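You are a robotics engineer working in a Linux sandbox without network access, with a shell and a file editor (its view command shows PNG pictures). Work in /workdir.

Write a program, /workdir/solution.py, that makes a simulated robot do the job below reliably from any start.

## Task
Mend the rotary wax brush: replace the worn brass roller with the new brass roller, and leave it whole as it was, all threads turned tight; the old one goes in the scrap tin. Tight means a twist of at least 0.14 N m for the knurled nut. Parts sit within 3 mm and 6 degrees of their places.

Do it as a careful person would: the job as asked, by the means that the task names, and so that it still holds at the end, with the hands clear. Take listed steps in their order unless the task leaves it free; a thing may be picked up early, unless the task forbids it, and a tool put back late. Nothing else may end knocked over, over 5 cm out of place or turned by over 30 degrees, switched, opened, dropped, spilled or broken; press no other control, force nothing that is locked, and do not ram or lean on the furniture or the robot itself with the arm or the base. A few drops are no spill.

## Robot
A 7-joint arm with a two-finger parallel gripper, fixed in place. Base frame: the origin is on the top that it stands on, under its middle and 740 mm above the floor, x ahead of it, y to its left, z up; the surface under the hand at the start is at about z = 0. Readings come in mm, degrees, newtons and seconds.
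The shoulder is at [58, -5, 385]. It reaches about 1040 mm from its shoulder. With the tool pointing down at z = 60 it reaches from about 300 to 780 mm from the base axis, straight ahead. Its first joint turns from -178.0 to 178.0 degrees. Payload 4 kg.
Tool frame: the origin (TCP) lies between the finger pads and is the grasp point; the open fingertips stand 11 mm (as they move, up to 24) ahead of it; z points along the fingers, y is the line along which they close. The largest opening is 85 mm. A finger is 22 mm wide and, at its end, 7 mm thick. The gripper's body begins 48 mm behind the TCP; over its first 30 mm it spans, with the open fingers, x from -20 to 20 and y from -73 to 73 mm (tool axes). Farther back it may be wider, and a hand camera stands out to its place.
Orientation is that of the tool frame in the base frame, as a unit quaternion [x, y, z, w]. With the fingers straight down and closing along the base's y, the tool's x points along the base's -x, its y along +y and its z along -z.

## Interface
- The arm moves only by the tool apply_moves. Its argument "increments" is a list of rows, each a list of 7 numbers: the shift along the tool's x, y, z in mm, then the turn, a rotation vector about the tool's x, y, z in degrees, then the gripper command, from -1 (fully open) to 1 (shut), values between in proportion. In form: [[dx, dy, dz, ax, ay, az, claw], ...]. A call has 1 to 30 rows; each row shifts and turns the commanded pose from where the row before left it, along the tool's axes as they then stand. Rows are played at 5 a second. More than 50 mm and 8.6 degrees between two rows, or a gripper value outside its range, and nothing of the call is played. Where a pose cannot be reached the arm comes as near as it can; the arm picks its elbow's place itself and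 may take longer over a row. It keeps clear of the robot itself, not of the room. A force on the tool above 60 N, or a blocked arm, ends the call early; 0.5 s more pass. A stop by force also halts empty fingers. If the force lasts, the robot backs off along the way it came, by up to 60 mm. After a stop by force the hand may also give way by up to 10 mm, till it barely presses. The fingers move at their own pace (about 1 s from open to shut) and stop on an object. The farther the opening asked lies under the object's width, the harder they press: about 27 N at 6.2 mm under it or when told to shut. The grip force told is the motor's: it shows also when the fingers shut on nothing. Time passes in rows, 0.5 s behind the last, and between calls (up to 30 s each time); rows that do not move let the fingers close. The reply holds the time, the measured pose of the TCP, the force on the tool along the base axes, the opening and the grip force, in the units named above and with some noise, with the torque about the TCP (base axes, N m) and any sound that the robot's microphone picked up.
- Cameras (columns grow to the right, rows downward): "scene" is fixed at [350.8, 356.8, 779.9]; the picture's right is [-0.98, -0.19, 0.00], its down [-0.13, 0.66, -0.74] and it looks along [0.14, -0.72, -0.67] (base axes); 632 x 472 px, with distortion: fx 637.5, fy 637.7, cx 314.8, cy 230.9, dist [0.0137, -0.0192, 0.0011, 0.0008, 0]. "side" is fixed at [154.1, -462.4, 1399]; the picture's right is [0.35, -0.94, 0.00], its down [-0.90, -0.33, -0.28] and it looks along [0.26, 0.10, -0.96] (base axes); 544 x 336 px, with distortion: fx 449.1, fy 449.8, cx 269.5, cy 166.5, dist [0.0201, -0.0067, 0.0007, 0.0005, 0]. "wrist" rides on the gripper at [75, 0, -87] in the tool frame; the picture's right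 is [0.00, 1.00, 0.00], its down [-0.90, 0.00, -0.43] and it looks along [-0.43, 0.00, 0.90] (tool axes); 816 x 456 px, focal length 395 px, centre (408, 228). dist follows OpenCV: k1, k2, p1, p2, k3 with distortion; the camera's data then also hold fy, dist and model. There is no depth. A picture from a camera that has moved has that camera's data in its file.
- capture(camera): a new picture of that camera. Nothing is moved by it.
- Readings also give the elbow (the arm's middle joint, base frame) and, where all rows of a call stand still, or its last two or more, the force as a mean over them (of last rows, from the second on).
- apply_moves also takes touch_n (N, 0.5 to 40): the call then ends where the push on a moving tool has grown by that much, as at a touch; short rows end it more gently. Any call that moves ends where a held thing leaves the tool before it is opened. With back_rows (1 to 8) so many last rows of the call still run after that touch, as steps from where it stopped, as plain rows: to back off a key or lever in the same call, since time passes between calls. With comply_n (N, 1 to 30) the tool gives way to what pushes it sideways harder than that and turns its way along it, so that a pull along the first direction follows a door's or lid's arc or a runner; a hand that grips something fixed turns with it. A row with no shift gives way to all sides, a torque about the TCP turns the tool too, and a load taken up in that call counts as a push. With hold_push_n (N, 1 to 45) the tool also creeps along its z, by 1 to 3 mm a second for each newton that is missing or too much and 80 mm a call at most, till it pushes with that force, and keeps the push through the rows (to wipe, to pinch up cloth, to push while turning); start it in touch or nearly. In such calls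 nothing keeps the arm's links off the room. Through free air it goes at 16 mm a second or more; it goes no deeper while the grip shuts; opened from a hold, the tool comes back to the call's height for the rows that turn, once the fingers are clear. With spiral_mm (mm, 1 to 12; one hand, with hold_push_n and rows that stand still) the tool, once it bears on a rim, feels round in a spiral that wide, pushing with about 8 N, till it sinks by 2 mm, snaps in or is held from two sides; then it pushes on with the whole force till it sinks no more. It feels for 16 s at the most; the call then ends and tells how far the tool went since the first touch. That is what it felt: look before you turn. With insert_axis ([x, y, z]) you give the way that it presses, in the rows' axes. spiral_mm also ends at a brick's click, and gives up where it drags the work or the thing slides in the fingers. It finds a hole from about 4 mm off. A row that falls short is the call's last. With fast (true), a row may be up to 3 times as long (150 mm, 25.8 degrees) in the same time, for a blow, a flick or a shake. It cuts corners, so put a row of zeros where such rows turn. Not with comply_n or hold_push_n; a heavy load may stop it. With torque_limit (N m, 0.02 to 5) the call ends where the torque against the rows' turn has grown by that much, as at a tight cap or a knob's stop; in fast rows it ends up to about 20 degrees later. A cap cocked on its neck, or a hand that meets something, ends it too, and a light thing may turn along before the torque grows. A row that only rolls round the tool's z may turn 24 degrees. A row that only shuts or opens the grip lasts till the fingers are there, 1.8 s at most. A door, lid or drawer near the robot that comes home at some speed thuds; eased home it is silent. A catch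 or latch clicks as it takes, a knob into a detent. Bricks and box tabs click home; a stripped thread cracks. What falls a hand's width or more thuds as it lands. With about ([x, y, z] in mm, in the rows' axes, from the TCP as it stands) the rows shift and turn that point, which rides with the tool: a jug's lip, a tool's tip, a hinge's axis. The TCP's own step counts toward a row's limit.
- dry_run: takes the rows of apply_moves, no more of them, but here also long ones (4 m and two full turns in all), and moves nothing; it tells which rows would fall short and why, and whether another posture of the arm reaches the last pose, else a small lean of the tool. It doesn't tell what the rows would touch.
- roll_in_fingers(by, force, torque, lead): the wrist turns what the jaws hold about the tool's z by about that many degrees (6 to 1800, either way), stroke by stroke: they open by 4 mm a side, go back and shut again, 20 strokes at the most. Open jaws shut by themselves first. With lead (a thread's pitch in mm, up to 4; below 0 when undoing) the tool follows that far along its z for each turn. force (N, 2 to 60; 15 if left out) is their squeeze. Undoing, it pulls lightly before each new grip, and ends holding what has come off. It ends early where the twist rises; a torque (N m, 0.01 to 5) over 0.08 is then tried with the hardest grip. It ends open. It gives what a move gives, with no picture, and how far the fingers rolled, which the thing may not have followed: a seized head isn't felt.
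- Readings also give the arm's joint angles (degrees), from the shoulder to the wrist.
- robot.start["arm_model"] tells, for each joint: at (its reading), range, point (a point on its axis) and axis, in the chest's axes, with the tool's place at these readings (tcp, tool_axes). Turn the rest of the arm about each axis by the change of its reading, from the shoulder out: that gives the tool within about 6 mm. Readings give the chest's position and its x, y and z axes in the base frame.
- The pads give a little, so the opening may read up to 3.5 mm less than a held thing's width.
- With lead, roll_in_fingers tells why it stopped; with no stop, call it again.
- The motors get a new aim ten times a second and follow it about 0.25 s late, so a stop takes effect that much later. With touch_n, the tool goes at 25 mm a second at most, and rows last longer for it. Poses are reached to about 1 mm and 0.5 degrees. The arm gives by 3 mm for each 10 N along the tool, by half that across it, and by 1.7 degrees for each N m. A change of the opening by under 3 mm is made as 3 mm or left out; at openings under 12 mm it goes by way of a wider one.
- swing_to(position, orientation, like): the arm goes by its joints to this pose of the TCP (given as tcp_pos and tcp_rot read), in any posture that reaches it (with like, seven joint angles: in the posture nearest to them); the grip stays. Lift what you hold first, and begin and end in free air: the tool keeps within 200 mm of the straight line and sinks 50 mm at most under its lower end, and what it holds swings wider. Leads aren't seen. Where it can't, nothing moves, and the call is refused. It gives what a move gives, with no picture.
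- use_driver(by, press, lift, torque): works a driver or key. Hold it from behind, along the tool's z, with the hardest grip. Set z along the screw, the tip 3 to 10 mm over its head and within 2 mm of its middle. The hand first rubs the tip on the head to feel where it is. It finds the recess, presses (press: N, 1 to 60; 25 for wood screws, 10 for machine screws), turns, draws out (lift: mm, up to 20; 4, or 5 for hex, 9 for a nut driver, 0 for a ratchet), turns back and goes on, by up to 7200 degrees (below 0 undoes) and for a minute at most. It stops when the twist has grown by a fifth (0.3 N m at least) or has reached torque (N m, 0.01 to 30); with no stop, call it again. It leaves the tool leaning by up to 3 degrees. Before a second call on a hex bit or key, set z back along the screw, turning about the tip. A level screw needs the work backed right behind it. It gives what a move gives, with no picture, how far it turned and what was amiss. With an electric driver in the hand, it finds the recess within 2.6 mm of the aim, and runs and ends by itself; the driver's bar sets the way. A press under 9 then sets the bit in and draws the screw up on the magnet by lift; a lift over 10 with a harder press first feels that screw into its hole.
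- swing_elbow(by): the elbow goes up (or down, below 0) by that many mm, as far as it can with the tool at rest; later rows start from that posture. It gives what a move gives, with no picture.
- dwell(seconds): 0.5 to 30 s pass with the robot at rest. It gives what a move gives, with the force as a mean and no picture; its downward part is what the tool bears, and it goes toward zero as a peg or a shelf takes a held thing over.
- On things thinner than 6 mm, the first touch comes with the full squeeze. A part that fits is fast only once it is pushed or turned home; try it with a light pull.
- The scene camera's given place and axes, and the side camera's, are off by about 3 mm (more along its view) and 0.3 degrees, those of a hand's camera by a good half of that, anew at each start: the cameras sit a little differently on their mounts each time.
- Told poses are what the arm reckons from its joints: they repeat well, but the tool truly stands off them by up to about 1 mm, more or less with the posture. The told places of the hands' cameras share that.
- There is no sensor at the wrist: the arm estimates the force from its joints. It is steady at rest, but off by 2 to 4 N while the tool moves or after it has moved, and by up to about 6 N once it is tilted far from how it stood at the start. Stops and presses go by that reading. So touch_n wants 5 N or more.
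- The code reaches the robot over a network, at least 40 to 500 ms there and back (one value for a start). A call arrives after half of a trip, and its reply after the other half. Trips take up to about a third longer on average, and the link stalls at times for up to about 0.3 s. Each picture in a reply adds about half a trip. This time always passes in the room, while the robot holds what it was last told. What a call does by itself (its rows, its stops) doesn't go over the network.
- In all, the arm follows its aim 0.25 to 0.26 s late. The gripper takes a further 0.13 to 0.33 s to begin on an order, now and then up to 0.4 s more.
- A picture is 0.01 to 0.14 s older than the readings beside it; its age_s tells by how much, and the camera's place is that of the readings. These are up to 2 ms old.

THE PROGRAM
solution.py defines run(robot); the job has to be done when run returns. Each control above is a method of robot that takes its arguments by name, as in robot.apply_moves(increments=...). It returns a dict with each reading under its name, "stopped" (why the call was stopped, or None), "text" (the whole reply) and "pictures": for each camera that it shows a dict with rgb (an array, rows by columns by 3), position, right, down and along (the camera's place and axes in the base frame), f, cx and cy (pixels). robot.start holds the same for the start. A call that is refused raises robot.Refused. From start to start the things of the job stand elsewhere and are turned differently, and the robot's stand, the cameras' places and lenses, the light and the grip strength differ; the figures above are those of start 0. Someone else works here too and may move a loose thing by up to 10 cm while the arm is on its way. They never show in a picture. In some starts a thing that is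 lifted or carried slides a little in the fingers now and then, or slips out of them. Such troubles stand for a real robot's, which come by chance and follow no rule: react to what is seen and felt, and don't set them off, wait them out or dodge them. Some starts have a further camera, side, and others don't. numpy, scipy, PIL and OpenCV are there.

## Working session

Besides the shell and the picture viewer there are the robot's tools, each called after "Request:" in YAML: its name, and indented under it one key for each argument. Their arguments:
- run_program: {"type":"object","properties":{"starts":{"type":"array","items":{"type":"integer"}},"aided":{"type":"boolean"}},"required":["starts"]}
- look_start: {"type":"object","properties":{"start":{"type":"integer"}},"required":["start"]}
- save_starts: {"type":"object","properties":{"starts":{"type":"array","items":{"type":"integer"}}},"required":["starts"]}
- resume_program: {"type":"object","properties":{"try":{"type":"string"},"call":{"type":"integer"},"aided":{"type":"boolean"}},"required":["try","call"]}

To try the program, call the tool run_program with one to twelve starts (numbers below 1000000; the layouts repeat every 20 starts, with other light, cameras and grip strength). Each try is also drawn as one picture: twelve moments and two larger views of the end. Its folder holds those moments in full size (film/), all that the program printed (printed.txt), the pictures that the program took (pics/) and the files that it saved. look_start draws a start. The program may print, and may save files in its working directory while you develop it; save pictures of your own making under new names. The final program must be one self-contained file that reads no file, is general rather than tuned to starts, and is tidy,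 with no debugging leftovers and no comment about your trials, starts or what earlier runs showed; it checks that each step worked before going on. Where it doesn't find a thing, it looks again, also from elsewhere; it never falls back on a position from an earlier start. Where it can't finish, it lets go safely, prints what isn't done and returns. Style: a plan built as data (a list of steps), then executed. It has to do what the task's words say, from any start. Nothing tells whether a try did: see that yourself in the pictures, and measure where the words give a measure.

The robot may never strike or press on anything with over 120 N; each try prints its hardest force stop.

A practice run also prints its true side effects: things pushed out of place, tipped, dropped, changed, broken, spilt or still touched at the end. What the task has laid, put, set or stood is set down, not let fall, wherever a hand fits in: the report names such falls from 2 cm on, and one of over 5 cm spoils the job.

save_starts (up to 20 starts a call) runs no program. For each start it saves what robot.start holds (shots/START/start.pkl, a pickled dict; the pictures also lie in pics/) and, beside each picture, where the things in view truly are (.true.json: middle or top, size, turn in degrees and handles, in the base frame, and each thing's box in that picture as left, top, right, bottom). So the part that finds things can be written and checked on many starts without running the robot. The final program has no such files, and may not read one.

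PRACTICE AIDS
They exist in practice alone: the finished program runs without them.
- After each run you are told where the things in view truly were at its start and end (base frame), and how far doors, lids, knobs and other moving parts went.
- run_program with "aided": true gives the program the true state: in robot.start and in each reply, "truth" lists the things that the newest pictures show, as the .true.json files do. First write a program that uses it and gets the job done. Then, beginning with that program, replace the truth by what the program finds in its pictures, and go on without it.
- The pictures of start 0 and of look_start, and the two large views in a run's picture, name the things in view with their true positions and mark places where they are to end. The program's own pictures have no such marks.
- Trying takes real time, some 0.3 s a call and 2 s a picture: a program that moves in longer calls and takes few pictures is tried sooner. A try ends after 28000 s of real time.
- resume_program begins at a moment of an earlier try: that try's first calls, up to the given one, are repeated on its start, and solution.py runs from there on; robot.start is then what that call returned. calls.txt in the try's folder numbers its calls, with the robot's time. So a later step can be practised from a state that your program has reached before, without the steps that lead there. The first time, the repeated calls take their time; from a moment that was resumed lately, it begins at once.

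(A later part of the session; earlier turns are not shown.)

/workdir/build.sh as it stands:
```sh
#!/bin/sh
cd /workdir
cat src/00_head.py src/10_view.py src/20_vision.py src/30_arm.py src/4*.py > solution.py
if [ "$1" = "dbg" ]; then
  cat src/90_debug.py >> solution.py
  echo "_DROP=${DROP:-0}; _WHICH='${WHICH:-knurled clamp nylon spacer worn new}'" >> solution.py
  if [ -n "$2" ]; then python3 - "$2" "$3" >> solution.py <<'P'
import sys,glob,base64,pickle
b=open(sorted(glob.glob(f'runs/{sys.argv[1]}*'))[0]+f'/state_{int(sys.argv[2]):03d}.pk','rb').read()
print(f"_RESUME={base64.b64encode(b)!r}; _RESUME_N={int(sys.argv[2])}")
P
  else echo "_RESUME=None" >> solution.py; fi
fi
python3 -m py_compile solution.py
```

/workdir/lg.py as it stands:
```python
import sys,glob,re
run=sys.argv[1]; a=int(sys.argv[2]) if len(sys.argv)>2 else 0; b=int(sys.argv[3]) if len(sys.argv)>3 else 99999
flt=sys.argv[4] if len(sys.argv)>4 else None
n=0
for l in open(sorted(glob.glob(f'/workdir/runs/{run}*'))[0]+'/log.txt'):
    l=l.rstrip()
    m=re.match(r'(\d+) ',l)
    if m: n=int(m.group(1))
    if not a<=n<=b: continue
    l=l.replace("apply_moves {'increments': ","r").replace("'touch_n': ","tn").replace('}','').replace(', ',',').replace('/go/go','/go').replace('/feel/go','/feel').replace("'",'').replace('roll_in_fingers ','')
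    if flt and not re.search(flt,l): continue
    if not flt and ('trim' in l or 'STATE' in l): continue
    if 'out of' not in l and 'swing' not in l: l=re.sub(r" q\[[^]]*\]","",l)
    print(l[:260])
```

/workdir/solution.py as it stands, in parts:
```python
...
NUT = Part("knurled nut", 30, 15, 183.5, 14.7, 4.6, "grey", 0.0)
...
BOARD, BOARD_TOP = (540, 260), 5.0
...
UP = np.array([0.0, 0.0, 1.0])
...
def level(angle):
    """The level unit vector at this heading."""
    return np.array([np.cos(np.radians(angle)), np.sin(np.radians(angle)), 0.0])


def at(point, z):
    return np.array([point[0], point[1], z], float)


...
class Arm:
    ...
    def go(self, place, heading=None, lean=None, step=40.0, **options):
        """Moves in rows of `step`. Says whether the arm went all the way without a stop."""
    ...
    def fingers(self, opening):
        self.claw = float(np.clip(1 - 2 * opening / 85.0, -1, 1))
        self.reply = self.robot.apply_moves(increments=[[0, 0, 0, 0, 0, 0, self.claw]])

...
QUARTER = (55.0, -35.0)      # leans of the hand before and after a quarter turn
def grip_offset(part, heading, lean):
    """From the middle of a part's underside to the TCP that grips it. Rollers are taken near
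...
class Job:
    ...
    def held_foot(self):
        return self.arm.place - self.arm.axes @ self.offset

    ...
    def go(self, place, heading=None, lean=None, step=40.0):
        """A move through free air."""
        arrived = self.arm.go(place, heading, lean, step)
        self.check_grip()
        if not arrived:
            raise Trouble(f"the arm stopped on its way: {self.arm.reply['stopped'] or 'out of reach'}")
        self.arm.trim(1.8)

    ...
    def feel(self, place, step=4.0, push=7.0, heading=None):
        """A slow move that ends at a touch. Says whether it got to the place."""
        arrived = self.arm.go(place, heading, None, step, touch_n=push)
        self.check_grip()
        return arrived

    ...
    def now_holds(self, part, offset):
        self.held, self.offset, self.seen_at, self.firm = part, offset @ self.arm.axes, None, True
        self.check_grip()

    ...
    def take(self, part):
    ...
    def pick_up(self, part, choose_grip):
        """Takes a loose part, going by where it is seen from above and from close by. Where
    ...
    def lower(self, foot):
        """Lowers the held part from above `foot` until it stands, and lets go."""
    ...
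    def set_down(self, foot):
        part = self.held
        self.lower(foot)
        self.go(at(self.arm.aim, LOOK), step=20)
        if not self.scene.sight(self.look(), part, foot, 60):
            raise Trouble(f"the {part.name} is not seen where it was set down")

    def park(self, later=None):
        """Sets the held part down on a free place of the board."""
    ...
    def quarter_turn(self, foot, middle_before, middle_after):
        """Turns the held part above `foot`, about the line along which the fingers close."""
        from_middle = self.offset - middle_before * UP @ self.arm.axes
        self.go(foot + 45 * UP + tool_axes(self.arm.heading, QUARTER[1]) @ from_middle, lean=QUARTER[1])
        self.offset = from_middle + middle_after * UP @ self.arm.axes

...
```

```bash
cd /workdir && python3 lg.py 020_start71 256 350 | cut -c1-170 | sed 's/tighten\/start_nut\///'
```

```text
256 t607.9 pick_up/travel/go/raise_elbow swing_elbow {by: 43.16 p[393.4,-268.6,262.1] F[-0.2,-0.7,0.6] o45.4/0.1 q[-65,24,-28,110,8,41,33] e770 a0.3 [ou
257 t610.2 pick_up/travel/go r7 p[364.2,-297.8,261.9] F[0.9,-0.8,-0.4] o45.4/0.1 e752 a0.4
258 pick_up CAP new(480,-184,95,137,0) spacer(481,-184,123,136,0) nylon(481,-184,151,135,0) collar(481,-184,178,86,0) nut(364,-297,8,-116,180) worn(621,
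   # RAISED Trouble the knurled nut is not where it was
== screw the nut on tight (call 258)
259 t612.6 locate/fingers r1 p[364.1,-297.8,261.7] F[0.9,-0.8,-0.4] o85.1/0.0 e752 a0.4
260 t613.7 locate/overviews/go r2 p[363.7,-297.4,322.3] F[1.1,-1.0,0.0] o85.1/0.1 e768 a0.4
261 t623.4 locate/overviews/swing swing_to {position: [364.78,-297.53,400.0] p[364.9,-297.6,400.0] F[-0.2,-1.5,-0.4] o85.1/0.0 q[-33,18,1,87,15,78,-104]
262 t624.2 locate/overviews/swing/go r1 p[364.5,-297.8,399.4] F[0.4,-1.8,-0.4] o85.1/0.0 q[-33,18,1,88,14,77,-104] e785 a0.3
263 locate/overviews CAP
264 t626.4 pick_up/fingers r1 p[364.4,-297.9,399.6] F[0.6,-1.9,-0.2] o46.4/0.1 e785 a0.3
   # best_heading 40.0 -54.16
   # best_heading 40.0 -85.51
   # best_heading -150.0 -128.42
   # best_heading -160.0 -126.89
265 t628.9 pick_up/travel/go r9 p[363.6,-297.4,400.1] F[0.7,-2.9,1.1] o46.4/0.0 e798 a0.5
266 t631.4 pick_up/travel/go r9 p[362.6,-296.8,399.9] F[-0.7,0.2,2.1] o46.4/0.2 e793 a0.4
267 t633.7 pick_up/travel/go r8 p[362.0,-296.6,399.1] F[-1.5,-1.1,1.2] o46.4/0.1 e785 a0.2
268 t635.2 pick_up/travel/go r4 p[362.2,-295.9,261.3] F[-2.1,-0.5,2.3] o46.4/0.1 e761 a0.2
269 pick_up CAP
270 t636.6 pick_up/reach_round/go r1 p[364.5,-296.5,262.1] F[-2.5,0.0,2.4] o46.4/0.1 e760 a0.1
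271 t642.1 pick_up/reach_round/feel r24,tn7.0 p[364.1,-296.6,143.6] F[0.1,-1.9,4.0] o46.4/0.1 e712 a0.1
272 t647.6 pick_up/reach_round/feel r24,tn7.0 p[364.5,-296.0,26.4] F[-1.5,-1.7,1.3] o46.4/0.1 e635 a0.2
273 pick_up CAP
274 t650.1 pick_up/shut_on/fingers r1 p[364.5,-296.2,26.6] F[-1.6,-1.7,1.6] o30.1/40.7 e635 a0.1
275 pick_up/see_held CAP nut(363,-297,8,-116,180)
   # find_face knurled near [363.7,-297.4,15.0] -> [0.22,0.83,0.83]
   # see_held True [408.26,313.82] [1.03,0.82,26.6]
276 t651.6 pick_up/go r2 p[364.6,-296.4,41.3] F[-0.8,0.7,-0.4] o30.1/40.3 e646 a0.1
277 see_held CAP nut(363,-297,22,-116,180)
   # find_face knurled near [363.6,-297.2,29.7] -> [0.5,0.37,0.73]
   # see_held True [408.34,313.83] [0.96,0.82,26.6]
   # find_face knurled near [363.6,-297.2,29.7] -> [0.44,0.37,0.74]
278 t653.4 turn_nut_over/park/go r2 p[364.7,-296.0,116.1] F[-0.7,-1.5,-0.7] o30.1/41.0 e697 a0.1
279 turn_nut_over/park/see_held CAP nut(364,-297,97,-116,180)
   # find_face knurled near [363.7,-296.8,104.5] -> [0.78,0.35,0.76]
   # see_held True [408.31,313.77] [0.63,0.85,26.6]
   # free_spot [443.95,-51.15,5.0] 80.0
280 t656.0 turn_nut_over/park/travel/go r4 p[363.9,-296.9,243.5] F[-0.4,-2.0,0.1] o30.1/41.0 e755 a0.1
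281 t658.4 turn_nut_over/park/travel/go r7 p[443.8,-49.3,243.6] F[1.1,-1.0,1.1] o30.1/40.9 e760 a0.4
282 t660.8 turn_nut_over/park/travel/go r5 p[444.9,-49.3,83.6] F[-0.8,-2.0,0.2] o30.1/41.8 e682 a0.4
283 t663.3 turn_nut_over/park/set_down/lower/feel r9,tn7.0 p[445.1,-49.6,39.8] F[-0.1,-0.4,1.9] o30.1/40.7 e651 a0.4
284 t665.9 turn_nut_over/park/set_down/lower/feel r9,tn6.0 p[444.4,-49.3,31.8] F[-0.6,-1.3,1.7] o30.1/41.0 e645 a0.4 [stopped in row 9: TOUCH]
285 t667.4 turn_nut_over/park/set_down/lower/let_go/fingers r1 p[444.5,-49.4,31.8] F[-0.5,-1.5,1.3] o45.4/0.0 e645 a0.0
286 t669.7 turn_nut_over/park/set_down/go r4 p[445.6,-49.5,98.9] F[-0.5,-0.5,-0.2] o45.4/0.0 e690 a0.4
287 turn_nut_over/park/set_down CAP nut(444,-51,13,-76,180)
288 t671.0 turn_nut_over/pick_up/fingers r1 p[445.6,-49.5,99.0] F[-0.5,-0.5,-0.2] o45.4/0.1 e691 a0.4
289 t672.8 turn_nut_over/pick_up/travel/go r5 p[444.7,-48.6,260.7] F[-0.5,-1.8,0.3] o45.4/0.1 e765 a0.2
290 t675.0 turn_nut_over/pick_up/travel/go r8 p[446.8,-47.1,260.5] F[-0.2,-1.9,1.8] o45.4/0.1 e775 a0.3
291 t677.6 turn_nut_over/pick_up/travel/go r8 p[447.2,-45.6,261.3] F[-0.3,-1.0,0.8] o45.4/0.0 e787 a0.4
292 t679.9 turn_nut_over/pick_up/travel/go r8 p[448.8,-43.8,262.0] F[-0.8,-0.3,1.0] o45.4/0.1 e792 a0.4
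293 t682.2 turn_nut_over/pick_up/travel/go r8 p[449.5,-41.7,261.4] F[-0.8,-2.1,0.4] o45.4/0.1 e784 a0.4
294 t684.4 turn_nut_over/pick_up/travel/go r7 p[451.1,-39.9,261.6] F[0.6,-2.1,1.0] o45.4/0.1 e746 a0.3
295 t686.5 turn_nut_over/pick_up/travel/go r7 p[451.6,-38.7,261.4] F[2.7,-3.7,2.8] o45.4/0.0 e641 a0.2
296 t688.0 turn_nut_over/pick_up/travel/go/raise_elbow swing_elbow {by: 35.83 p[451.6,-38.4,261.3] F[2.4,-3.9,2.9] o45.4/0.2 q[26,50,12,84,27,90,-146] e
297 t689.6 turn_nut_over/pick_up/travel/go r5 p[451.4,-39.0,99.1] F[2.7,-2.3,3.3] o45.4/0.0 e542 a0.5
298 turn_nut_over/pick_up CAP
299 t691.1 turn_nut_over/pick_up/reach_round/go r1 p[451.3,-39.0,99.6] F[2.5,-2.3,3.2] o45.4/0.1 e544 a0.3
300 t694.8 turn_nut_over/pick_up/reach_round/feel r15,tn7.0 p[451.0,-39.6,29.3] F[4.0,-4.4,4.4] o45.4/0.0 e484 a0.3
301 turn_nut_over/pick_up CAP
302 t697.4 turn_nut_over/pick_up/shut_on/fingers r1 p[451.1,-39.4,29.6] F[4.0,-4.4,4.6] o29.4/36.6 e485 a0.3
303 turn_nut_over/pick_up/see_held CAP
   # find_face knurled near [444.6,-50.6,20.0] -> [0.14,0.18,0.83]
   # see_held True [408.55,301.93] [6.5,11.28,24.6]
304 t698.9 turn_nut_over/pick_up/go r2 p[450.7,-39.6,44.2] F[3.3,-2.2,-0.1] o29.4/36.9 e498 a0.3
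305 t702.1 turn_nut_over/quarter_turn/go r12 p[435.0,-68.2,62.8] F[-1.8,-0.2,0.4] o29.4/37.2 e554 a0.3
306 t703.9 turn_nut_over/lower/feel r5,tn7.0 p[434.8,-68.2,39.3] F[-1.1,-0.9,2.7] o29.4/36.2 e536 a0.5
307 t706.1 turn_nut_over/lower/feel r9,tn6.0 p[434.9,-67.9,33.2] F[-2.0,-1.0,2.3] o29.4/36.8 e531 a0.5 [stopped in row 8: TOUCH]
308 t707.6 turn_nut_over/lower/let_go/fingers r1 p[435.1,-67.9,33.1] F[-1.8,-1.0,1.9] o46.4/0.1 e531 a0.0
309 t710.9 turn_nut_over/go r12 p[453.9,-34.7,34.5] F[1.0,-3.6,2.5] o46.4/0.1 e480 a0.5
310 t712.0 turn_nut_over/feel r2,tn7.0 p[454.0,-34.5,29.5] F[2.6,-3.4,4.5] o46.4/0.0 e476 a0.5
311 t714.0 turn_nut_over/fingers r1 p[454.2,-34.3,29.8] F[2.6,-3.4,4.7] o29.4/37.1 e476 a0.4
312 t715.1 turn_nut_over/go r2 p[453.7,-34.2,45.1] F[1.6,-3.9,0.4] o29.4/4.3 e490 a0.4
313 t718.2 turn_nut_over/quarter_turn/go r12 p[440.9,-60.0,69.8] F[0.2,1.6,0.7] o29.4/36.7 e570 a0.3
314 t720.2 turn_nut_over/set_down/lower/feel r6,tn7.0 p[439.8,-59.2,40.4] F[-1.9,0.8,2.8] o29.4/37.0 e545 a0.2
315 t722.3 turn_nut_over/set_down/lower/feel r9,tn6.0 p[440.0,-59.5,34.4] F[-1.6,-0.4,3.8] o29.4/37.0 e539 a0.3 [stopped in row 7: TOUCH]
316 t723.6 turn_nut_over/set_down/lower/let_go/fingers r1 p[440.1,-59.5,34.3] F[-1.6,-0.4,3.6] o46.4/0.1 e539 a0.0
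317 t725.1 turn_nut_over/set_down/go r4 p[439.2,-59.4,100.2] F[-1.5,0.0,-1.1] o46.4/0.2 e596 a0.2
318 turn_nut_over/set_down CAP nut(445,-51,13,15,0)
319 t726.5 pick_up/fingers r1 p[439.4,-59.0,99.7] F[-1.4,-0.2,-0.4] o46.4/0.0 e595 a0.3
   # best_heading -20.0 28.02
   # best_heading -20.0 43.89
   # best_heading -110.0 41.72
   # best_heading -120.0 33.23
320 t728.3 pick_up/travel/go r5 p[439.9,-59.5,261.9] F[-2.6,-1.0,-0.5] o46.4/0.1 e701 a0.2
321 t730.8 pick_up/travel/go r9 p[441.9,-56.0,261.7] F[-1.5,-1.9,0.6] o46.4/0.0 e689 a0.4
322 t733.4 pick_up/travel/go/raise_elbow swing_elbow {by: 88.46 p[441.9,-55.5,261.9] F[-1.6,-1.1,0.7] o46.4/0.1 q[-29,29,-14,101,-9,62,-49] e754 a0.4 [o
323 t735.9 pick_up/travel/go r9 p[444.7,-51.2,261.6] F[0.4,-2.4,-0.3] o46.4/0.0 e774 a0.3
324 t737.8 pick_up/travel/go r5 p[444.0,-51.7,99.5] F[0.1,-2.5,1.1] o46.4/0.1 e700 a0.3
325 pick_up CAP
326 t739.3 pick_up/reach_round/go r1 p[445.4,-51.4,100.0] F[-0.6,-2.2,0.2] o46.4/0.0 e700 a0.3
327 t742.8 pick_up/reach_round/feel r14,tn7.0 p[445.3,-51.6,31.5] F[0.1,-2.3,3.4] o46.4/0.0 e648 a0.3
328 pick_up CAP
329 t745.5 pick_up/shut_on/fingers r1 p[445.1,-51.6,31.7] F[0.0,-2.3,3.5] o30.1/37.4 e648 a0.3
330 pick_up/see_held CAP
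   # find_face knurled near [445.0,-51.3,20.0] -> [-1.13,-0.17,-1.17]
   # see_held True [408.42,311.46] [0.34,0.21,26.7]
331 t747.0 pick_up/go r2 p[444.5,-51.4,46.5] F[-1.6,-1.2,-0.7] o30.1/37.1 e661 a0.3
332 see_held CAP nut(444,-51,28,15,0)
   # find_face knurled near [444.2,-51.6,34.8] -> [-0.56,0.64,-0.86]
   # see_held True [408.41,311.35] [0.27,-0.2,26.7]
   # find_face knurled near [444.2,-51.2,34.8] -> None
333 t749.2 travel/go r5 p[444.8,-51.9,243.7] F[-0.8,0.2,-0.8] o30.1/37.2 e768 a0.3
334 t750.7 travel/go r4 p[481.4,-184.8,242.9] F[1.5,-2.3,0.5] o30.1/36.0 e742 a0.3
335 see_held CAP nut(481,-184,226,15,1)
   # find_face knurled near [481.1,-184.6,231.2] -> [-0.87,0.1,1.55]
   # see_held True [408.26,315.05] [2.27,-0.73,26.7]
336 t752.0 slide_down/go r1 p[483.4,-184.4,229.4] F[0.2,-3.4,2.1] o30.1/36.4 e737 a0.1
337 t753.1 slide_down/feel r2,tn9.0 p[483.0,-184.7,223.7] F[0.5,-2.9,2.7] o30.1/36.8 e735 a0.1
338 t755.0 slide_down/feel r8,tn7.0 p[483.8,-185.2,222.6] F[0.7,-3.5,3.4] o30.1/36.7 e734 a0.1 [stopped in row 6: TOUCH]
339 t756.2 slide_down/feel r2,tn15.0 p[484.5,-184.8,224.8] F[-0.7,-4.2,1.0] o30.1/36.0 e735 a0.1
340 t757.1 slide_down/feel r1,tn9.0 p[484.2,-184.5,223.3] F[-0.1,-3.8,2.1] o30.1/36.2 e735 a0.1
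341 t759.0 slide_down/feel r8,tn7.0 p[484.1,-184.8,222.4] F[-0.4,-2.8,1.9] o30.1/36.4 e734 a0.1 [stopped in row 5: TOUCH]
342 t760.3 slide_down/feel r3,tn15.0 p[482.2,-183.8,225.0] F[0.9,-2.6,1.1] o30.1/35.4 e736 a0.1
343 t761.2 slide_down/feel r1,tn9.0 p[482.0,-183.9,223.8] F[0.0,-2.8,1.7] o30.1/36.1 e736 a0.1
344 t763.5 slide_down/feel r8,tn7.0 p[482.5,-183.9,215.6] F[-2.6,-1.9,7.8] o30.1/36.0 e732 a0.1
345 t813.4 roll {by: 720,force: 20,torque: 0.19,lead: 1.25 p[481.1,-182.8,213.9] F[-0.6,-2.1,1.8] o44.5/0.0 e702 a179.6 [fingers rolled: 720.0,strokes: 
346 t814.3 tighten/over_nut/go r1 p[481.3,-183.9,213.9] F[-0.5,-1.4,1.6] o44.5/0.0 e701 a0.0
347 tighten/over_nut/nut_height CAP new(481,-184,95,136,0) spacer(481,-184,123,135,0) nylon(481,-184,151,134,0) collar(482,-184,178,85,0) nut(481,-184,196,17,0) handle(48
   # find_face knurled near [481.1,-183.7,202.2] -> [1.23,-0.42,-0.07]
   # nut_height 188.87
348 t815.7 tighten/over_nut/go r1 p[481.3,-184.0,214.8] F[-0.2,-0.8,1.5] o44.5/0.1 e702 a0.2
349 t876.3 tighten/roll {by: 1800.0,force: 20,torque: 0.3,lead: 1.25 p[480.8,-183.8,214.1] F[0.3,-0.8,1.2] o44.5/0.0 e681 a30.1 [fingers rolled: 750.0,strokes: 5]
350 t877.2 tighten/over_nut/go r1 p[480.9,-184.1,214.0] F[-0.2,-0.9,0.5] o44.5/0.2 e680 a0.1
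```

```bash
cd /workdir && ./build.sh dbg && cat >> solution.py <<'E'
def _flip(job):
    arm = job.arm
    job.take(NUT); job.park(QUARTER); job.pick_up(NUT, job.scene.turning_grip)
    foot = at(job.held_foot(), BOARD_TOP)
    job.quarter_turn(foot, 9.5, 15); job.lower(foot)
    place = foot + grip_offset(NUT, arm.heading, QUARTER[0]) - 8.5 * level(arm.heading)
    job.go(place + 5 * UP, lean=QUARTER[0]); job.feel(place)
    arm.fingers(21); job.now_holds(NUT, arm.place - foot); job.go(arm.aim + 15 * UP, step=8)
    job.quarter_turn(foot, 15, 5.5); job.set_down(foot)
PLAN = PLAN[:4] + [("lay the nut upside down", _flip)] + PLAN[-2:]
E
python3 -m py_compile solution.py && echo ok
```

```text
ok
```

Request:
run_program:
  starts: [75,76,77,78,79,80,81,82,83,87,88,92]
  aided: true

```text
start 75: the program ran to its end; ended at 681 s after 187 calls; force stops 0; side effects: none; picture: runs/021_start75/film.png
truly, at the start (base frame, mm): new brass roller middle [323.0, -81.0, 27.0], turned 110.0 degrees; brush spacer middle [375.0, -290.0, 123.0], turned 135.0 degrees; nylon roller middle [375.0, -290.0, 151.0], turned 135.0 degrees; clamp collar middle [375.0, -290.0, 178.0], turned 135.0 degrees; knurled nut middle [375.0, -290.0, 191.0], turned 135.0 degrees; worn brass roller middle [375.0, -290.0, 95.0], turned 135.0 degrees; scrap tin top [516.0, -417.0, 9.0], turned 135.0 degrees; brush handle middle [375.0, -290.0, 102.0], turned 135.0 degrees; brush work board middle [375.0, -290.0, 27.0], turned 135.0 degrees
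truly, at the end (base frame, mm): new brass roller middle [323.0, -81.0, 27.0], turned 110.0 degrees; brush spacer middle [375.0, -290.0, 123.0], turned 137.0 degrees; nylon roller middle [375.0, -290.0, 151.0], turned 137.0 degrees; clamp collar middle [375.0, -290.0, 178.0], turned 137.0 degrees; knurled nut middle [375.0, -290.0, 191.0], turned -122.0 degrees; worn brass roller middle [375.0, -290.0, 95.0], turned 137.0 degrees; scrap tin top [516.0, -417.0, 9.0], turned 135.0 degrees; brush handle middle [375.0, -290.0, 102.0], turned 136.0 degrees; brush work board middle [375.0, -290.0, 27.0], turned 135.0 degrees; scrap tin middle [516.0, -417.0, 23.0], turned 135.0 degrees; wax brush leaflet middle [159.0, -549.0, 133.0], turned 151.0 degrees
The brush is mended, its nut holds a twist of 0.3 N m and the worn roller is in the tin.
real 1112

start 76: the program ran to its end; ended at 612 s after 181 calls; force stops 0; side effects: none; picture: runs/021_start76/film.png
truly, at the start (base frame, mm): new brass roller middle [380.0, -75.0, 27.0], turned -169.0 degrees; brush spacer middle [410.0, -254.0, 123.0], turned 135.0 degrees; nylon roller middle [410.0, -254.0, 151.0], turned 135.0 degrees; clamp collar middle [410.0, -254.0, 178.0], turned 135.0 degrees; knurled nut middle [410.0, -254.0, 191.0], turned 135.0 degrees; worn brass roller middle [410.0, -254.0, 95.0], turned 135.0 degrees; scrap tin top [552.0, -382.0, 9.0], turned 135.0 degrees; brush handle middle [410.0, -254.0, 102.0], turned 135.0 degrees; brush work board middle [410.0, -254.0, 27.0], turned 135.0 degrees; scrap tin middle [552.0, -382.0, 23.0], turned 135.0 degrees
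truly, at the end (base frame, mm): new brass roller middle [380.0, -75.0, 27.0], turned -169.0 degrees; brush spacer middle [410.0, -254.0, 123.0], turned 136.0 degrees; nylon roller middle [410.0, -254.0, 151.0], turned 136.0 degrees; clamp collar middle [410.0, -254.0, 178.0], turned 137.0 degrees; knurled nut middle [410.0, -254.0, 191.0], turned 169.0 degrees; worn brass roller middle [410.0, -254.0, 95.0], turned 136.0 degrees; scrap tin top [552.0, -382.0, 9.0], turned 135.0 degrees; brush handle middle [410.0, -254.0, 102.0], turned 136.0 degrees; brush work board middle [410.0, -254.0, 27.0], turned 135.0 degrees; scrap tin middle [552.0, -382.0, 23.0], turned 135.0 degrees; wax brush leaflet middle [112.0, -389.0, 133.0], turned 153.0 degrees
The brush is mended, its nut holds a twist of 0.3 N m and the worn roller is in the tin.
real 1069

start 77: the program ran to its end; ended at 642 s after 188 calls; force stops 0; side effects: none; picture: runs/021_start77/film.png
truly, at the start (base frame, mm): new brass roller middle [34.0, -264.0, 27.0], turned -85.0 degrees; brush spacer middle [60.0, -520.0, 123.0], turned 90.0 degrees; nylon roller middle [60.0, -520.0, 151.0], turned 90.0 degrees; clamp collar middle [60.0, -520.0, 178.0], turned 90.0 degrees; knurled nut middle [60.0, -520.0, 191.0], turned 90.0 degrees; worn brass roller middle [60.0, -520.0, 95.0], turned 90.0 degrees; scrap tin top [70.0, -710.0, 9.0], turned 90.0 degrees; brush handle middle [60.0, -520.0, 102.0], turned 90.0 degrees; brush work board middle [60.0, -520.0, 27.0], turned 90.0 degrees; wax brush leaflet middle [-230.0, -462.0, 133.0], turned 77.0 degrees; scrap tin middle [70.0, -710.0, 23.0], turned 90.0 degrees
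truly, at the end (base frame, mm): new brass roller middle [34.0, -264.0, 27.0], turned -85.0 degrees; brush spacer middle [60.0, -520.0, 123.0], turned 91.0 degrees; nylon roller middle [60.0, -520.0, 151.0], turned 91.0 degrees; clamp collar middle [60.0, -520.0, 178.0], turned 91.0 degrees; knurled nut middle [60.0, -520.0, 191.0], turned 92.0 degrees; worn brass roller middle [60.0, -520.0, 95.0], turned 91.0 degrees; scrap tin top [70.0, -710.0, 9.0], turned 90.0 degrees; brush handle middle [60.0, -520.0, 102.0], turned 91.0 degrees; brush work board middle [60.0, -520.0, 27.0], turned 90.0 degrees; scrap tin middle [70.0, -710.0, 23.0], turned 90.0 degrees; wax brush leaflet middle [-230.0, -462.0, 133.0], turned 77.0 degrees
   call 92 While trying to lay the nut upside down: the knurled nut is not seen where it was set down.
The brush is mended, its nut holds a twist of 0.3 N m and the worn roller is in the tin.
real 1034

start 78: the program ran to its end; ended at 750 s after 189 calls; force stops 0; side effects: none; picture: runs/021_start78/film.png
truly, at the start (base frame, mm): new brass roller middle [409.0, -112.0, 27.0], turned -32.0 degrees; brush spacer middle [481.0, -254.0, 123.0], turned 135.0 degrees; nylon roller middle [481.0, -254.0, 151.0], turned 135.0 degrees; clamp collar middle [481.0, -254.0, 178.0], turned 135.0 degrees; knurled nut middle [481.0, -254.0, 191.0], turned 135.0 degrees; worn brass roller middle [481.0, -254.0, 95.0], turned 135.0 degrees; scrap tin top [622.0, -382.0, 9.0], turned 135.0 degrees
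truly, at the end (base frame, mm): new brass roller middle [409.0, -112.0, 27.0], turned -32.0 degrees; nylon roller middle [481.0, -254.0, 151.0], turned 136.0 degrees; clamp collar middle [481.0, -254.0, 178.0], turned 136.0 degrees; knurled nut middle [481.0, -254.0, 191.0], turned 177.0 degrees; worn brass roller middle [481.0, -254.0, 95.0], turned 136.0 degrees; scrap tin top [622.0, -382.0, 9.0], turned 135.0 degrees; brush handle middle [481.0, -254.0, 102.0], turned 136.0 degrees; brush work board middle [481.0, -254.0, 27.0], turned 135.0 degrees; scrap tin middle [622.0, -382.0, 23.0], turned 135.0 degrees; wax brush leaflet middle [214.0, -374.0, 133.0], turned 137.0 degrees
   call 97 While trying to lay the nut upside down: the knurled nut is not seen where it was set down.
The brush is mended, its nut holds a twist of 0.3 N m and the worn roller is in the tin.
real 1146

start 79: the program ran to its end; ended at 462 s after 166 calls; force stops 0; side effects: none; picture: runs/021_start79/film.png
truly, at the start (base frame, mm): new brass roller middle [231.0, -187.0, 27.0], turned -12.0 degrees; nylon roller middle [375.0, -219.0, 151.0], turned 135.0 degrees; clamp collar middle [375.0, -219.0, 178.0], turned 135.0 degrees; knurled nut middle [375.0, -219.0, 191.0], turned 135.0 degrees; worn brass roller middle [375.0, -219.0, 95.0], turned 135.0 degrees; scrap tin top [516.0, -346.0, 9.0], turned 135.0 degrees; brush handle middle [375.0, -219.0, 102.0], turned 135.0 degrees
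truly, at the end (base frame, mm): new brass roller middle [231.0, -187.0, 27.0], turned -12.0 degrees; nylon roller middle [375.0, -219.0, 151.0], turned 136.0 degrees; clamp collar middle [375.0, -219.0, 178.0], turned 136.0 degrees; knurled nut middle [506.0, -223.0, 13.0], turned 52.0 degrees; worn brass roller middle [375.0, -219.0, 95.0], turned 136.0 degrees; scrap tin top [516.0, -346.0, 9.0], turned 135.0 degrees; brush handle middle [375.0, -219.0, 102.0], turned 136.0 degrees; scrap tin middle [516.0, -346.0, 23.0], turned 135.0 degrees; brush work board middle [375.0, -219.0, 27.0], turned 135.0 degrees
   call 92 While trying to lay the nut upside down: the knurled nut is not seen where it was set down.
   call 103 While trying to lay the nut upside down: the knurled nut is not where it was.
   call 114 While trying to lay the nut upside down: the knurled nut is not where it was.
   call 125 While trying to lay the nut upside down: the knurled nut is not where it was.
   call 152 While trying to lay the nut upside down: the knurled nut is not seen where it was set down.
   call 163 While trying to lay the nut upside down: the knurled nut is not where it was.
Not done: lay the nut upside down; screw the nut on tight; take the hand away.
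real 806

start 80: the program ran to its end; ended at 625 s after 186 calls; force stops 0; side effects: none; picture: runs/021_start80/film.png
truly, at the start (base frame, mm): new brass roller middle [312.0, -143.0, 27.0], turned -77.0 degrees; brush spacer middle [375.0, -290.0, 123.0], turned 135.0 degrees; nylon roller middle [375.0, -290.0, 151.0], turned 135.0 degrees; clamp collar middle [375.0, -290.0, 178.0], turned 135.0 degrees; knurled nut middle [375.0, -290.0, 191.0], turned 135.0 degrees; worn brass roller middle [375.0, -290.0, 95.0], turned 135.0 degrees; scrap tin top [516.0, -417.0, 9.0], turned 135.0 degrees; brush handle middle [375.0, -290.0, 102.0], turned 135.0 degrees; brush work board middle [375.0, -290.0, 27.0], turned 135.0 degrees; wax brush leaflet middle [220.0, -583.0, 133.0], turned 122.0 degrees
truly, at the end (base frame, mm): new brass roller middle [312.0, -143.0, 27.0], turned -77.0 degrees; brush spacer middle [375.0, -290.0, 123.0], turned 136.0 degrees; nylon roller middle [375.0, -290.0, 151.0], turned 136.0 degrees; clamp collar middle [375.0, -290.0, 178.0], turned 136.0 degrees; knurled nut middle [375.0, -290.0, 191.0], turned 157.0 degrees; worn brass roller middle [375.0, -290.0, 95.0], turned 136.0 degrees; scrap tin top [516.0, -417.0, 9.0], turned 135.0 degrees; brush handle middle [375.0, -290.0, 102.0], turned 136.0 degrees; brush work board middle [375.0, -290.0, 27.0], turned 135.0 degrees; scrap tin middle [516.0, -417.0, 23.0], turned 135.0 degrees; wax brush leaflet middle [220.0, -583.0, 133.0], turned 122.0 degrees
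The brush is mended, its nut holds a twist of 0.3 N m and the worn roller is in the tin.
real 1057

start 81: the program ran to its end; ended at 609 s after 212 calls; force stops 0; side effects: none; picture: runs/021_start81/film.png
truly, at the start (base frame, mm): new brass roller middle [177.0, -220.0, 27.0], turned 126.0 degrees; brush spacer middle [160.0, -470.0, 123.0], turned 90.0 degrees; nylon roller middle [160.0, -470.0, 151.0], turned 90.0 degrees; clamp collar middle [160.0, -470.0, 178.0], turned 90.0 degrees; knurled nut middle [160.0, -470.0, 191.0], turned 90.0 degrees; worn brass roller middle [160.0, -470.0, 95.0], turned 90.0 degrees; scrap tin top [170.0, -660.0, 9.0], turned 90.0 degrees; brush handle middle [160.0, -470.0, 102.0], turned 90.0 degrees
truly, at the end (base frame, mm): new brass roller middle [177.0, -220.0, 27.0], turned 126.0 degrees; brush spacer middle [160.0, -470.0, 123.0], turned 91.0 degrees; nylon roller middle [160.0, -470.0, 151.0], turned 91.0 degrees; clamp collar middle [160.0, -470.0, 178.0], turned 91.0 degrees; knurled nut middle [249.0, -565.0, 13.0], turned -170.0 degrees; worn brass roller middle [160.0, -470.0, 95.0], turned 91.0 degrees; scrap tin top [170.0, -660.0, 9.0], turned 90.0 degrees; brush handle middle [160.0, -470.0, 102.0], turned 91.0 degrees; scrap tin middle [170.0, -660.0, 23.0], turned 90.0 degrees; brush work board middle [160.0, -470.0, 27.0], turned 90.0 degrees
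   call 95 While trying to lay the nut upside down: the knurled nut is not seen where it was set down.
   call 112 While trying to lay the nut upside down: the knurled nut is not where it was.
   call 123 While trying to lay the nut upside down: the knurled nut is not where it was.
   call 155 While trying to lay the nut upside down: the knurled nut is not seen where it was set down.
   call 182 While trying to lay the nut upside down: the knurled nut is not seen where it was set down.
   call 209 While trying to lay the nut upside down: the knurled nut is not seen where it was set down.
Not done: lay the nut upside down; screw the nut on tight; take the hand away.
real 909

start 82: the program ran to its end; ended at 663 s after 201 calls; force stops 0; side effects: none; picture: runs/021_start82/film.png
truly, at the start (base frame, mm): new brass roller middle [234.0, -160.0, 27.0], turned 169.0 degrees; brush spacer middle [375.0, -290.0, 123.0], turned 135.0 degrees; nylon roller middle [375.0, -290.0, 151.0], turned 135.0 degrees; clamp collar middle [375.0, -290.0, 178.0], turned 135.0 degrees; knurled nut middle [375.0, -290.0, 191.0], turned 135.0 degrees; worn brass roller middle [375.0, -290.0, 95.0], turned 135.0 degrees; scrap tin top [516.0, -417.0, 9.0], turned 135.0 degrees; wax brush leaflet middle [228.0, -521.0, 133.0], turned 129.0 degrees; brush handle middle [375.0, -290.0, 102.0], turned 135.0 degrees
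truly, at the end (base frame, mm): new brass roller middle [234.0, -160.0, 27.0], turned 169.0 degrees; brush spacer middle [375.0, -290.0, 123.0], turned 136.0 degrees; nylon roller middle [375.0, -290.0, 151.0], turned 136.0 degrees; clamp collar middle [375.0, -290.0, 178.0], turned 136.0 degrees; knurled nut middle [375.0, -290.0, 191.0], turned 53.0 degrees; worn brass roller middle [375.0, -290.0, 95.0], turned 136.0 degrees; scrap tin top [516.0, -417.0, 9.0], turned 135.0 degrees; brush handle middle [375.0, -290.0, 102.0], turned 136.0 degrees; brush work board middle [375.0, -290.0, 27.0], turned 135.0 degrees; wax brush leaflet middle [228.0, -521.0, 133.0], turned 129.0 degrees; scrap tin middle [516.0, -417.0, 23.0], turned 135.0 degrees
   call 156 While trying to screw the nut on tight: the knurled nut is not in the fingers.
The brush is mended, its nut holds a twist of 0.3 N m and the worn roller is in the tin.
real 1088

start 83: the program ran to its end; ended at 623 s after 180 calls; force stops 0; side effects: none; picture: runs/021_start83/film.png
truly, at the start (base frame, mm): new brass roller middle [431.0, -180.0, 27.0], turned 24.0 degrees; brush spacer middle [410.0, -325.0, 123.0], turned 135.0 degrees; nylon roller middle [410.0, -325.0, 151.0], turned 135.0 degrees; clamp collar middle [410.0, -325.0, 178.0], turned 135.0 degrees; knurled nut middle [410.0, -325.0, 191.0], turned 135.0 degrees; worn brass roller middle [410.0, -325.0, 95.0], turned 135.0 degrees; scrap tin top [552.0, -452.0, 9.0], turned 135.0 degrees; brush handle middle [410.0, -325.0, 102.0], turned 135.0 degrees
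truly, at the end (base frame, mm): new brass roller middle [431.0, -180.0, 27.0], turned 24.0 degrees; brush spacer middle [410.0, -325.0, 123.0], turned 137.0 degrees; nylon roller middle [410.0, -325.0, 151.0], turned 137.0 degrees; clamp collar middle [410.0, -325.0, 178.0], turned 137.0 degrees; knurled nut middle [410.0, -325.0, 191.0], turned 134.0 degrees; worn brass roller middle [410.0, -325.0, 95.0], turned 137.0 degrees; scrap tin top [552.0, -453.0, 9.0], turned 135.0 degrees; brush handle middle [410.0, -325.0, 102.0], turned 137.0 degrees; brush work board middle [410.0, -325.0, 27.0], turned 135.0 degrees; scrap tin middle [552.0, -453.0, 23.0], turned 135.0 degrees; wax brush leaflet middle [234.0, -590.0, 133.0], turned 128.0 degrees
The brush is mended, its nut holds a twist of 0.3 N m and the worn roller is in the tin.
real 1051

start 87: the program ran to its end; ended at 663 s after 205 calls; force stops 0; side effects: none; picture: runs/021_start87/film.png
truly, at the start (base frame, mm): new brass roller middle [325.0, 694.0, 27.0], turned 41.0 degrees; nylon roller middle [310.0, 430.0, 151.0], turned 90.0 degrees; clamp collar middle [310.0, 430.0, 178.0], turned 90.0 degrees; knurled nut middle [310.0, 430.0, 191.0], turned 90.0 degrees; worn brass roller middle [310.0, 430.0, 95.0], turned 90.0 degrees; scrap tin top [320.0, 240.0, 9.0], turned 90.0 degrees; brush handle middle [310.0, 430.0, 102.0], turned 90.0 degrees; wax brush leaflet middle [-7.0, 452.0, 133.0], turned 96.0 degrees; brush work board middle [310.0, 430.0, 27.0], turned 90.0 degrees
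truly, at the end (base frame, mm): new brass roller middle [325.0, 694.0, 27.0], turned 41.0 degrees; nylon roller middle [310.0, 430.0, 151.0], turned 91.0 degrees; clamp collar middle [310.0, 430.0, 178.0], turned 91.0 degrees; knurled nut middle [310.0, 430.0, 191.0], turned 78.0 degrees; worn brass roller middle [310.0, 430.0, 95.0], turned 91.0 degrees; scrap tin top [320.0, 240.0, 9.0], turned 90.0 degrees; brush handle middle [310.0, 430.0, 102.0], turned 91.0 degrees; brush work board middle [310.0, 430.0, 27.0], turned 90.0 degrees; scrap tin middle [320.0, 240.0, 23.0], turned 90.0 degrees; wax brush leaflet middle [-7.0, 452.0, 133.0], turned 96.0 degrees
   call 64 While trying to lay the nut upside down: the knurled nut is not in the fingers.
The brush is mended, its nut holds a twist of 0.3 N m and the worn roller is in the tin.
real 1109

start 88: the program ran to its end; ended at 731 s after 208 calls; force stops 0; side effects: none; picture: runs/021_start88/film.png
truly, at the start (base frame, mm): new brass roller middle [396.0, 268.0, 27.0], turned -95.0 degrees; brush spacer middle [520.0, 260.0, 123.0], turned 180.0 degrees; nylon roller middle [520.0, 260.0, 151.0], turned -180.0 degrees; clamp collar middle [520.0, 260.0, 178.0], turned -180.0 degrees; knurled nut middle [520.0, 260.0, 191.0], turned 180.0 degrees; worn brass roller middle [520.0, 260.0, 95.0], turned 180.0 degrees; scrap tin top [710.0, 270.0, 9.0], turned -180.0 degrees
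truly, at the end (base frame, mm): new brass roller middle [396.0, 268.0, 27.0], turned -95.0 degrees; nylon roller middle [520.0, 260.0, 151.0], turned -178.0 degrees; clamp collar middle [520.0, 260.0, 178.0], turned -178.0 degrees; knurled nut middle [520.0, 260.0, 191.0], turned -147.0 degrees; worn brass roller middle [520.0, 260.0, 95.0], turned -178.0 degrees; scrap tin top [710.0, 270.0, 9.0], turned 180.0 degrees; brush handle middle [520.0, 260.0, 102.0], turned -178.0 degrees; brush work board middle [520.0, 260.0, 27.0], turned 180.0 degrees; scrap tin middle [710.0, 270.0, 23.0], turned 180.0 degrees; wax brush leaflet middle [635.0, -26.0, 133.0], turned 172.0 degrees
   call 45 While trying to unscrew the nut and set it aside: the knurled nut is not in the fingers.
   call 107 While trying to lay the nut upside down: the knurled nut is not seen where it was set down.
The brush is mended, its nut holds a twist of 0.3 N m and the worn roller is in the tin.
real 1088

start 92: the program ran to its end; ended at 496 s after 153 calls; force stops 0; side effects: none; picture: runs/021_start92/film.png
truly, at the start (base frame, mm): new brass roller middle [112.0, -240.0, 27.0], turned 109.0 degrees; nylon roller middle [10.0, -420.0, 151.0], turned 90.0 degrees; clamp collar middle [10.0, -420.0, 178.0], turned 90.0 degrees; knurled nut middle [10.0, -420.0, 191.0], turned 90.0 degrees; worn brass roller middle [10.0, -420.0, 95.0], turned 90.0 degrees; scrap tin top [20.0, -610.0, 9.0], turned 90.0 degrees; brush handle middle [10.0, -420.0, 102.0], turned 90.0 degrees; brush work board middle [10.0, -420.0, 27.0], turned 90.0 degrees; scrap tin middle [20.0, -610.0, 23.0], turned 90.0 degrees
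truly, at the end (base frame, mm): new brass roller middle [112.0, -240.0, 27.0], turned 109.0 degrees; nylon roller middle [10.0, -420.0, 151.0], turned 91.0 degrees; clamp collar middle [10.0, -420.0, 178.0], turned 91.0 degrees; knurled nut middle [99.0, -517.0, 13.0], turned 148.0 degrees; worn brass roller middle [10.0, -420.0, 95.0], turned 91.0 degrees; scrap tin top [20.0, -610.0, 9.0], turned 90.0 degrees; brush handle middle [10.0, -420.0, 102.0], turned 91.0 degrees; scrap tin middle [20.0, -610.0, 23.0], turned 90.0 degrees; brush work board middle [10.0, -420.0, 27.0], turned 90.0 degrees
   call 95 While trying to lay the nut upside down: the knurled nut is not seen where it was set down.
   call 106 While trying to lay the nut upside down: the knurled nut is not where it was.
   call 117 While trying to lay the nut upside down: the knurled nut is not where it was.
   call 128 While trying to lay the nut upside down: the knurled nut is not where it was.
   call 139 While trying to lay the nut upside down: the knurled nut is not where it was.
   call 150 While trying to lay the nut upside down: the knurled nut is not where it was.
Not done: lay the nut upside down; screw the nut on tight; take the hand away.
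real 806
```

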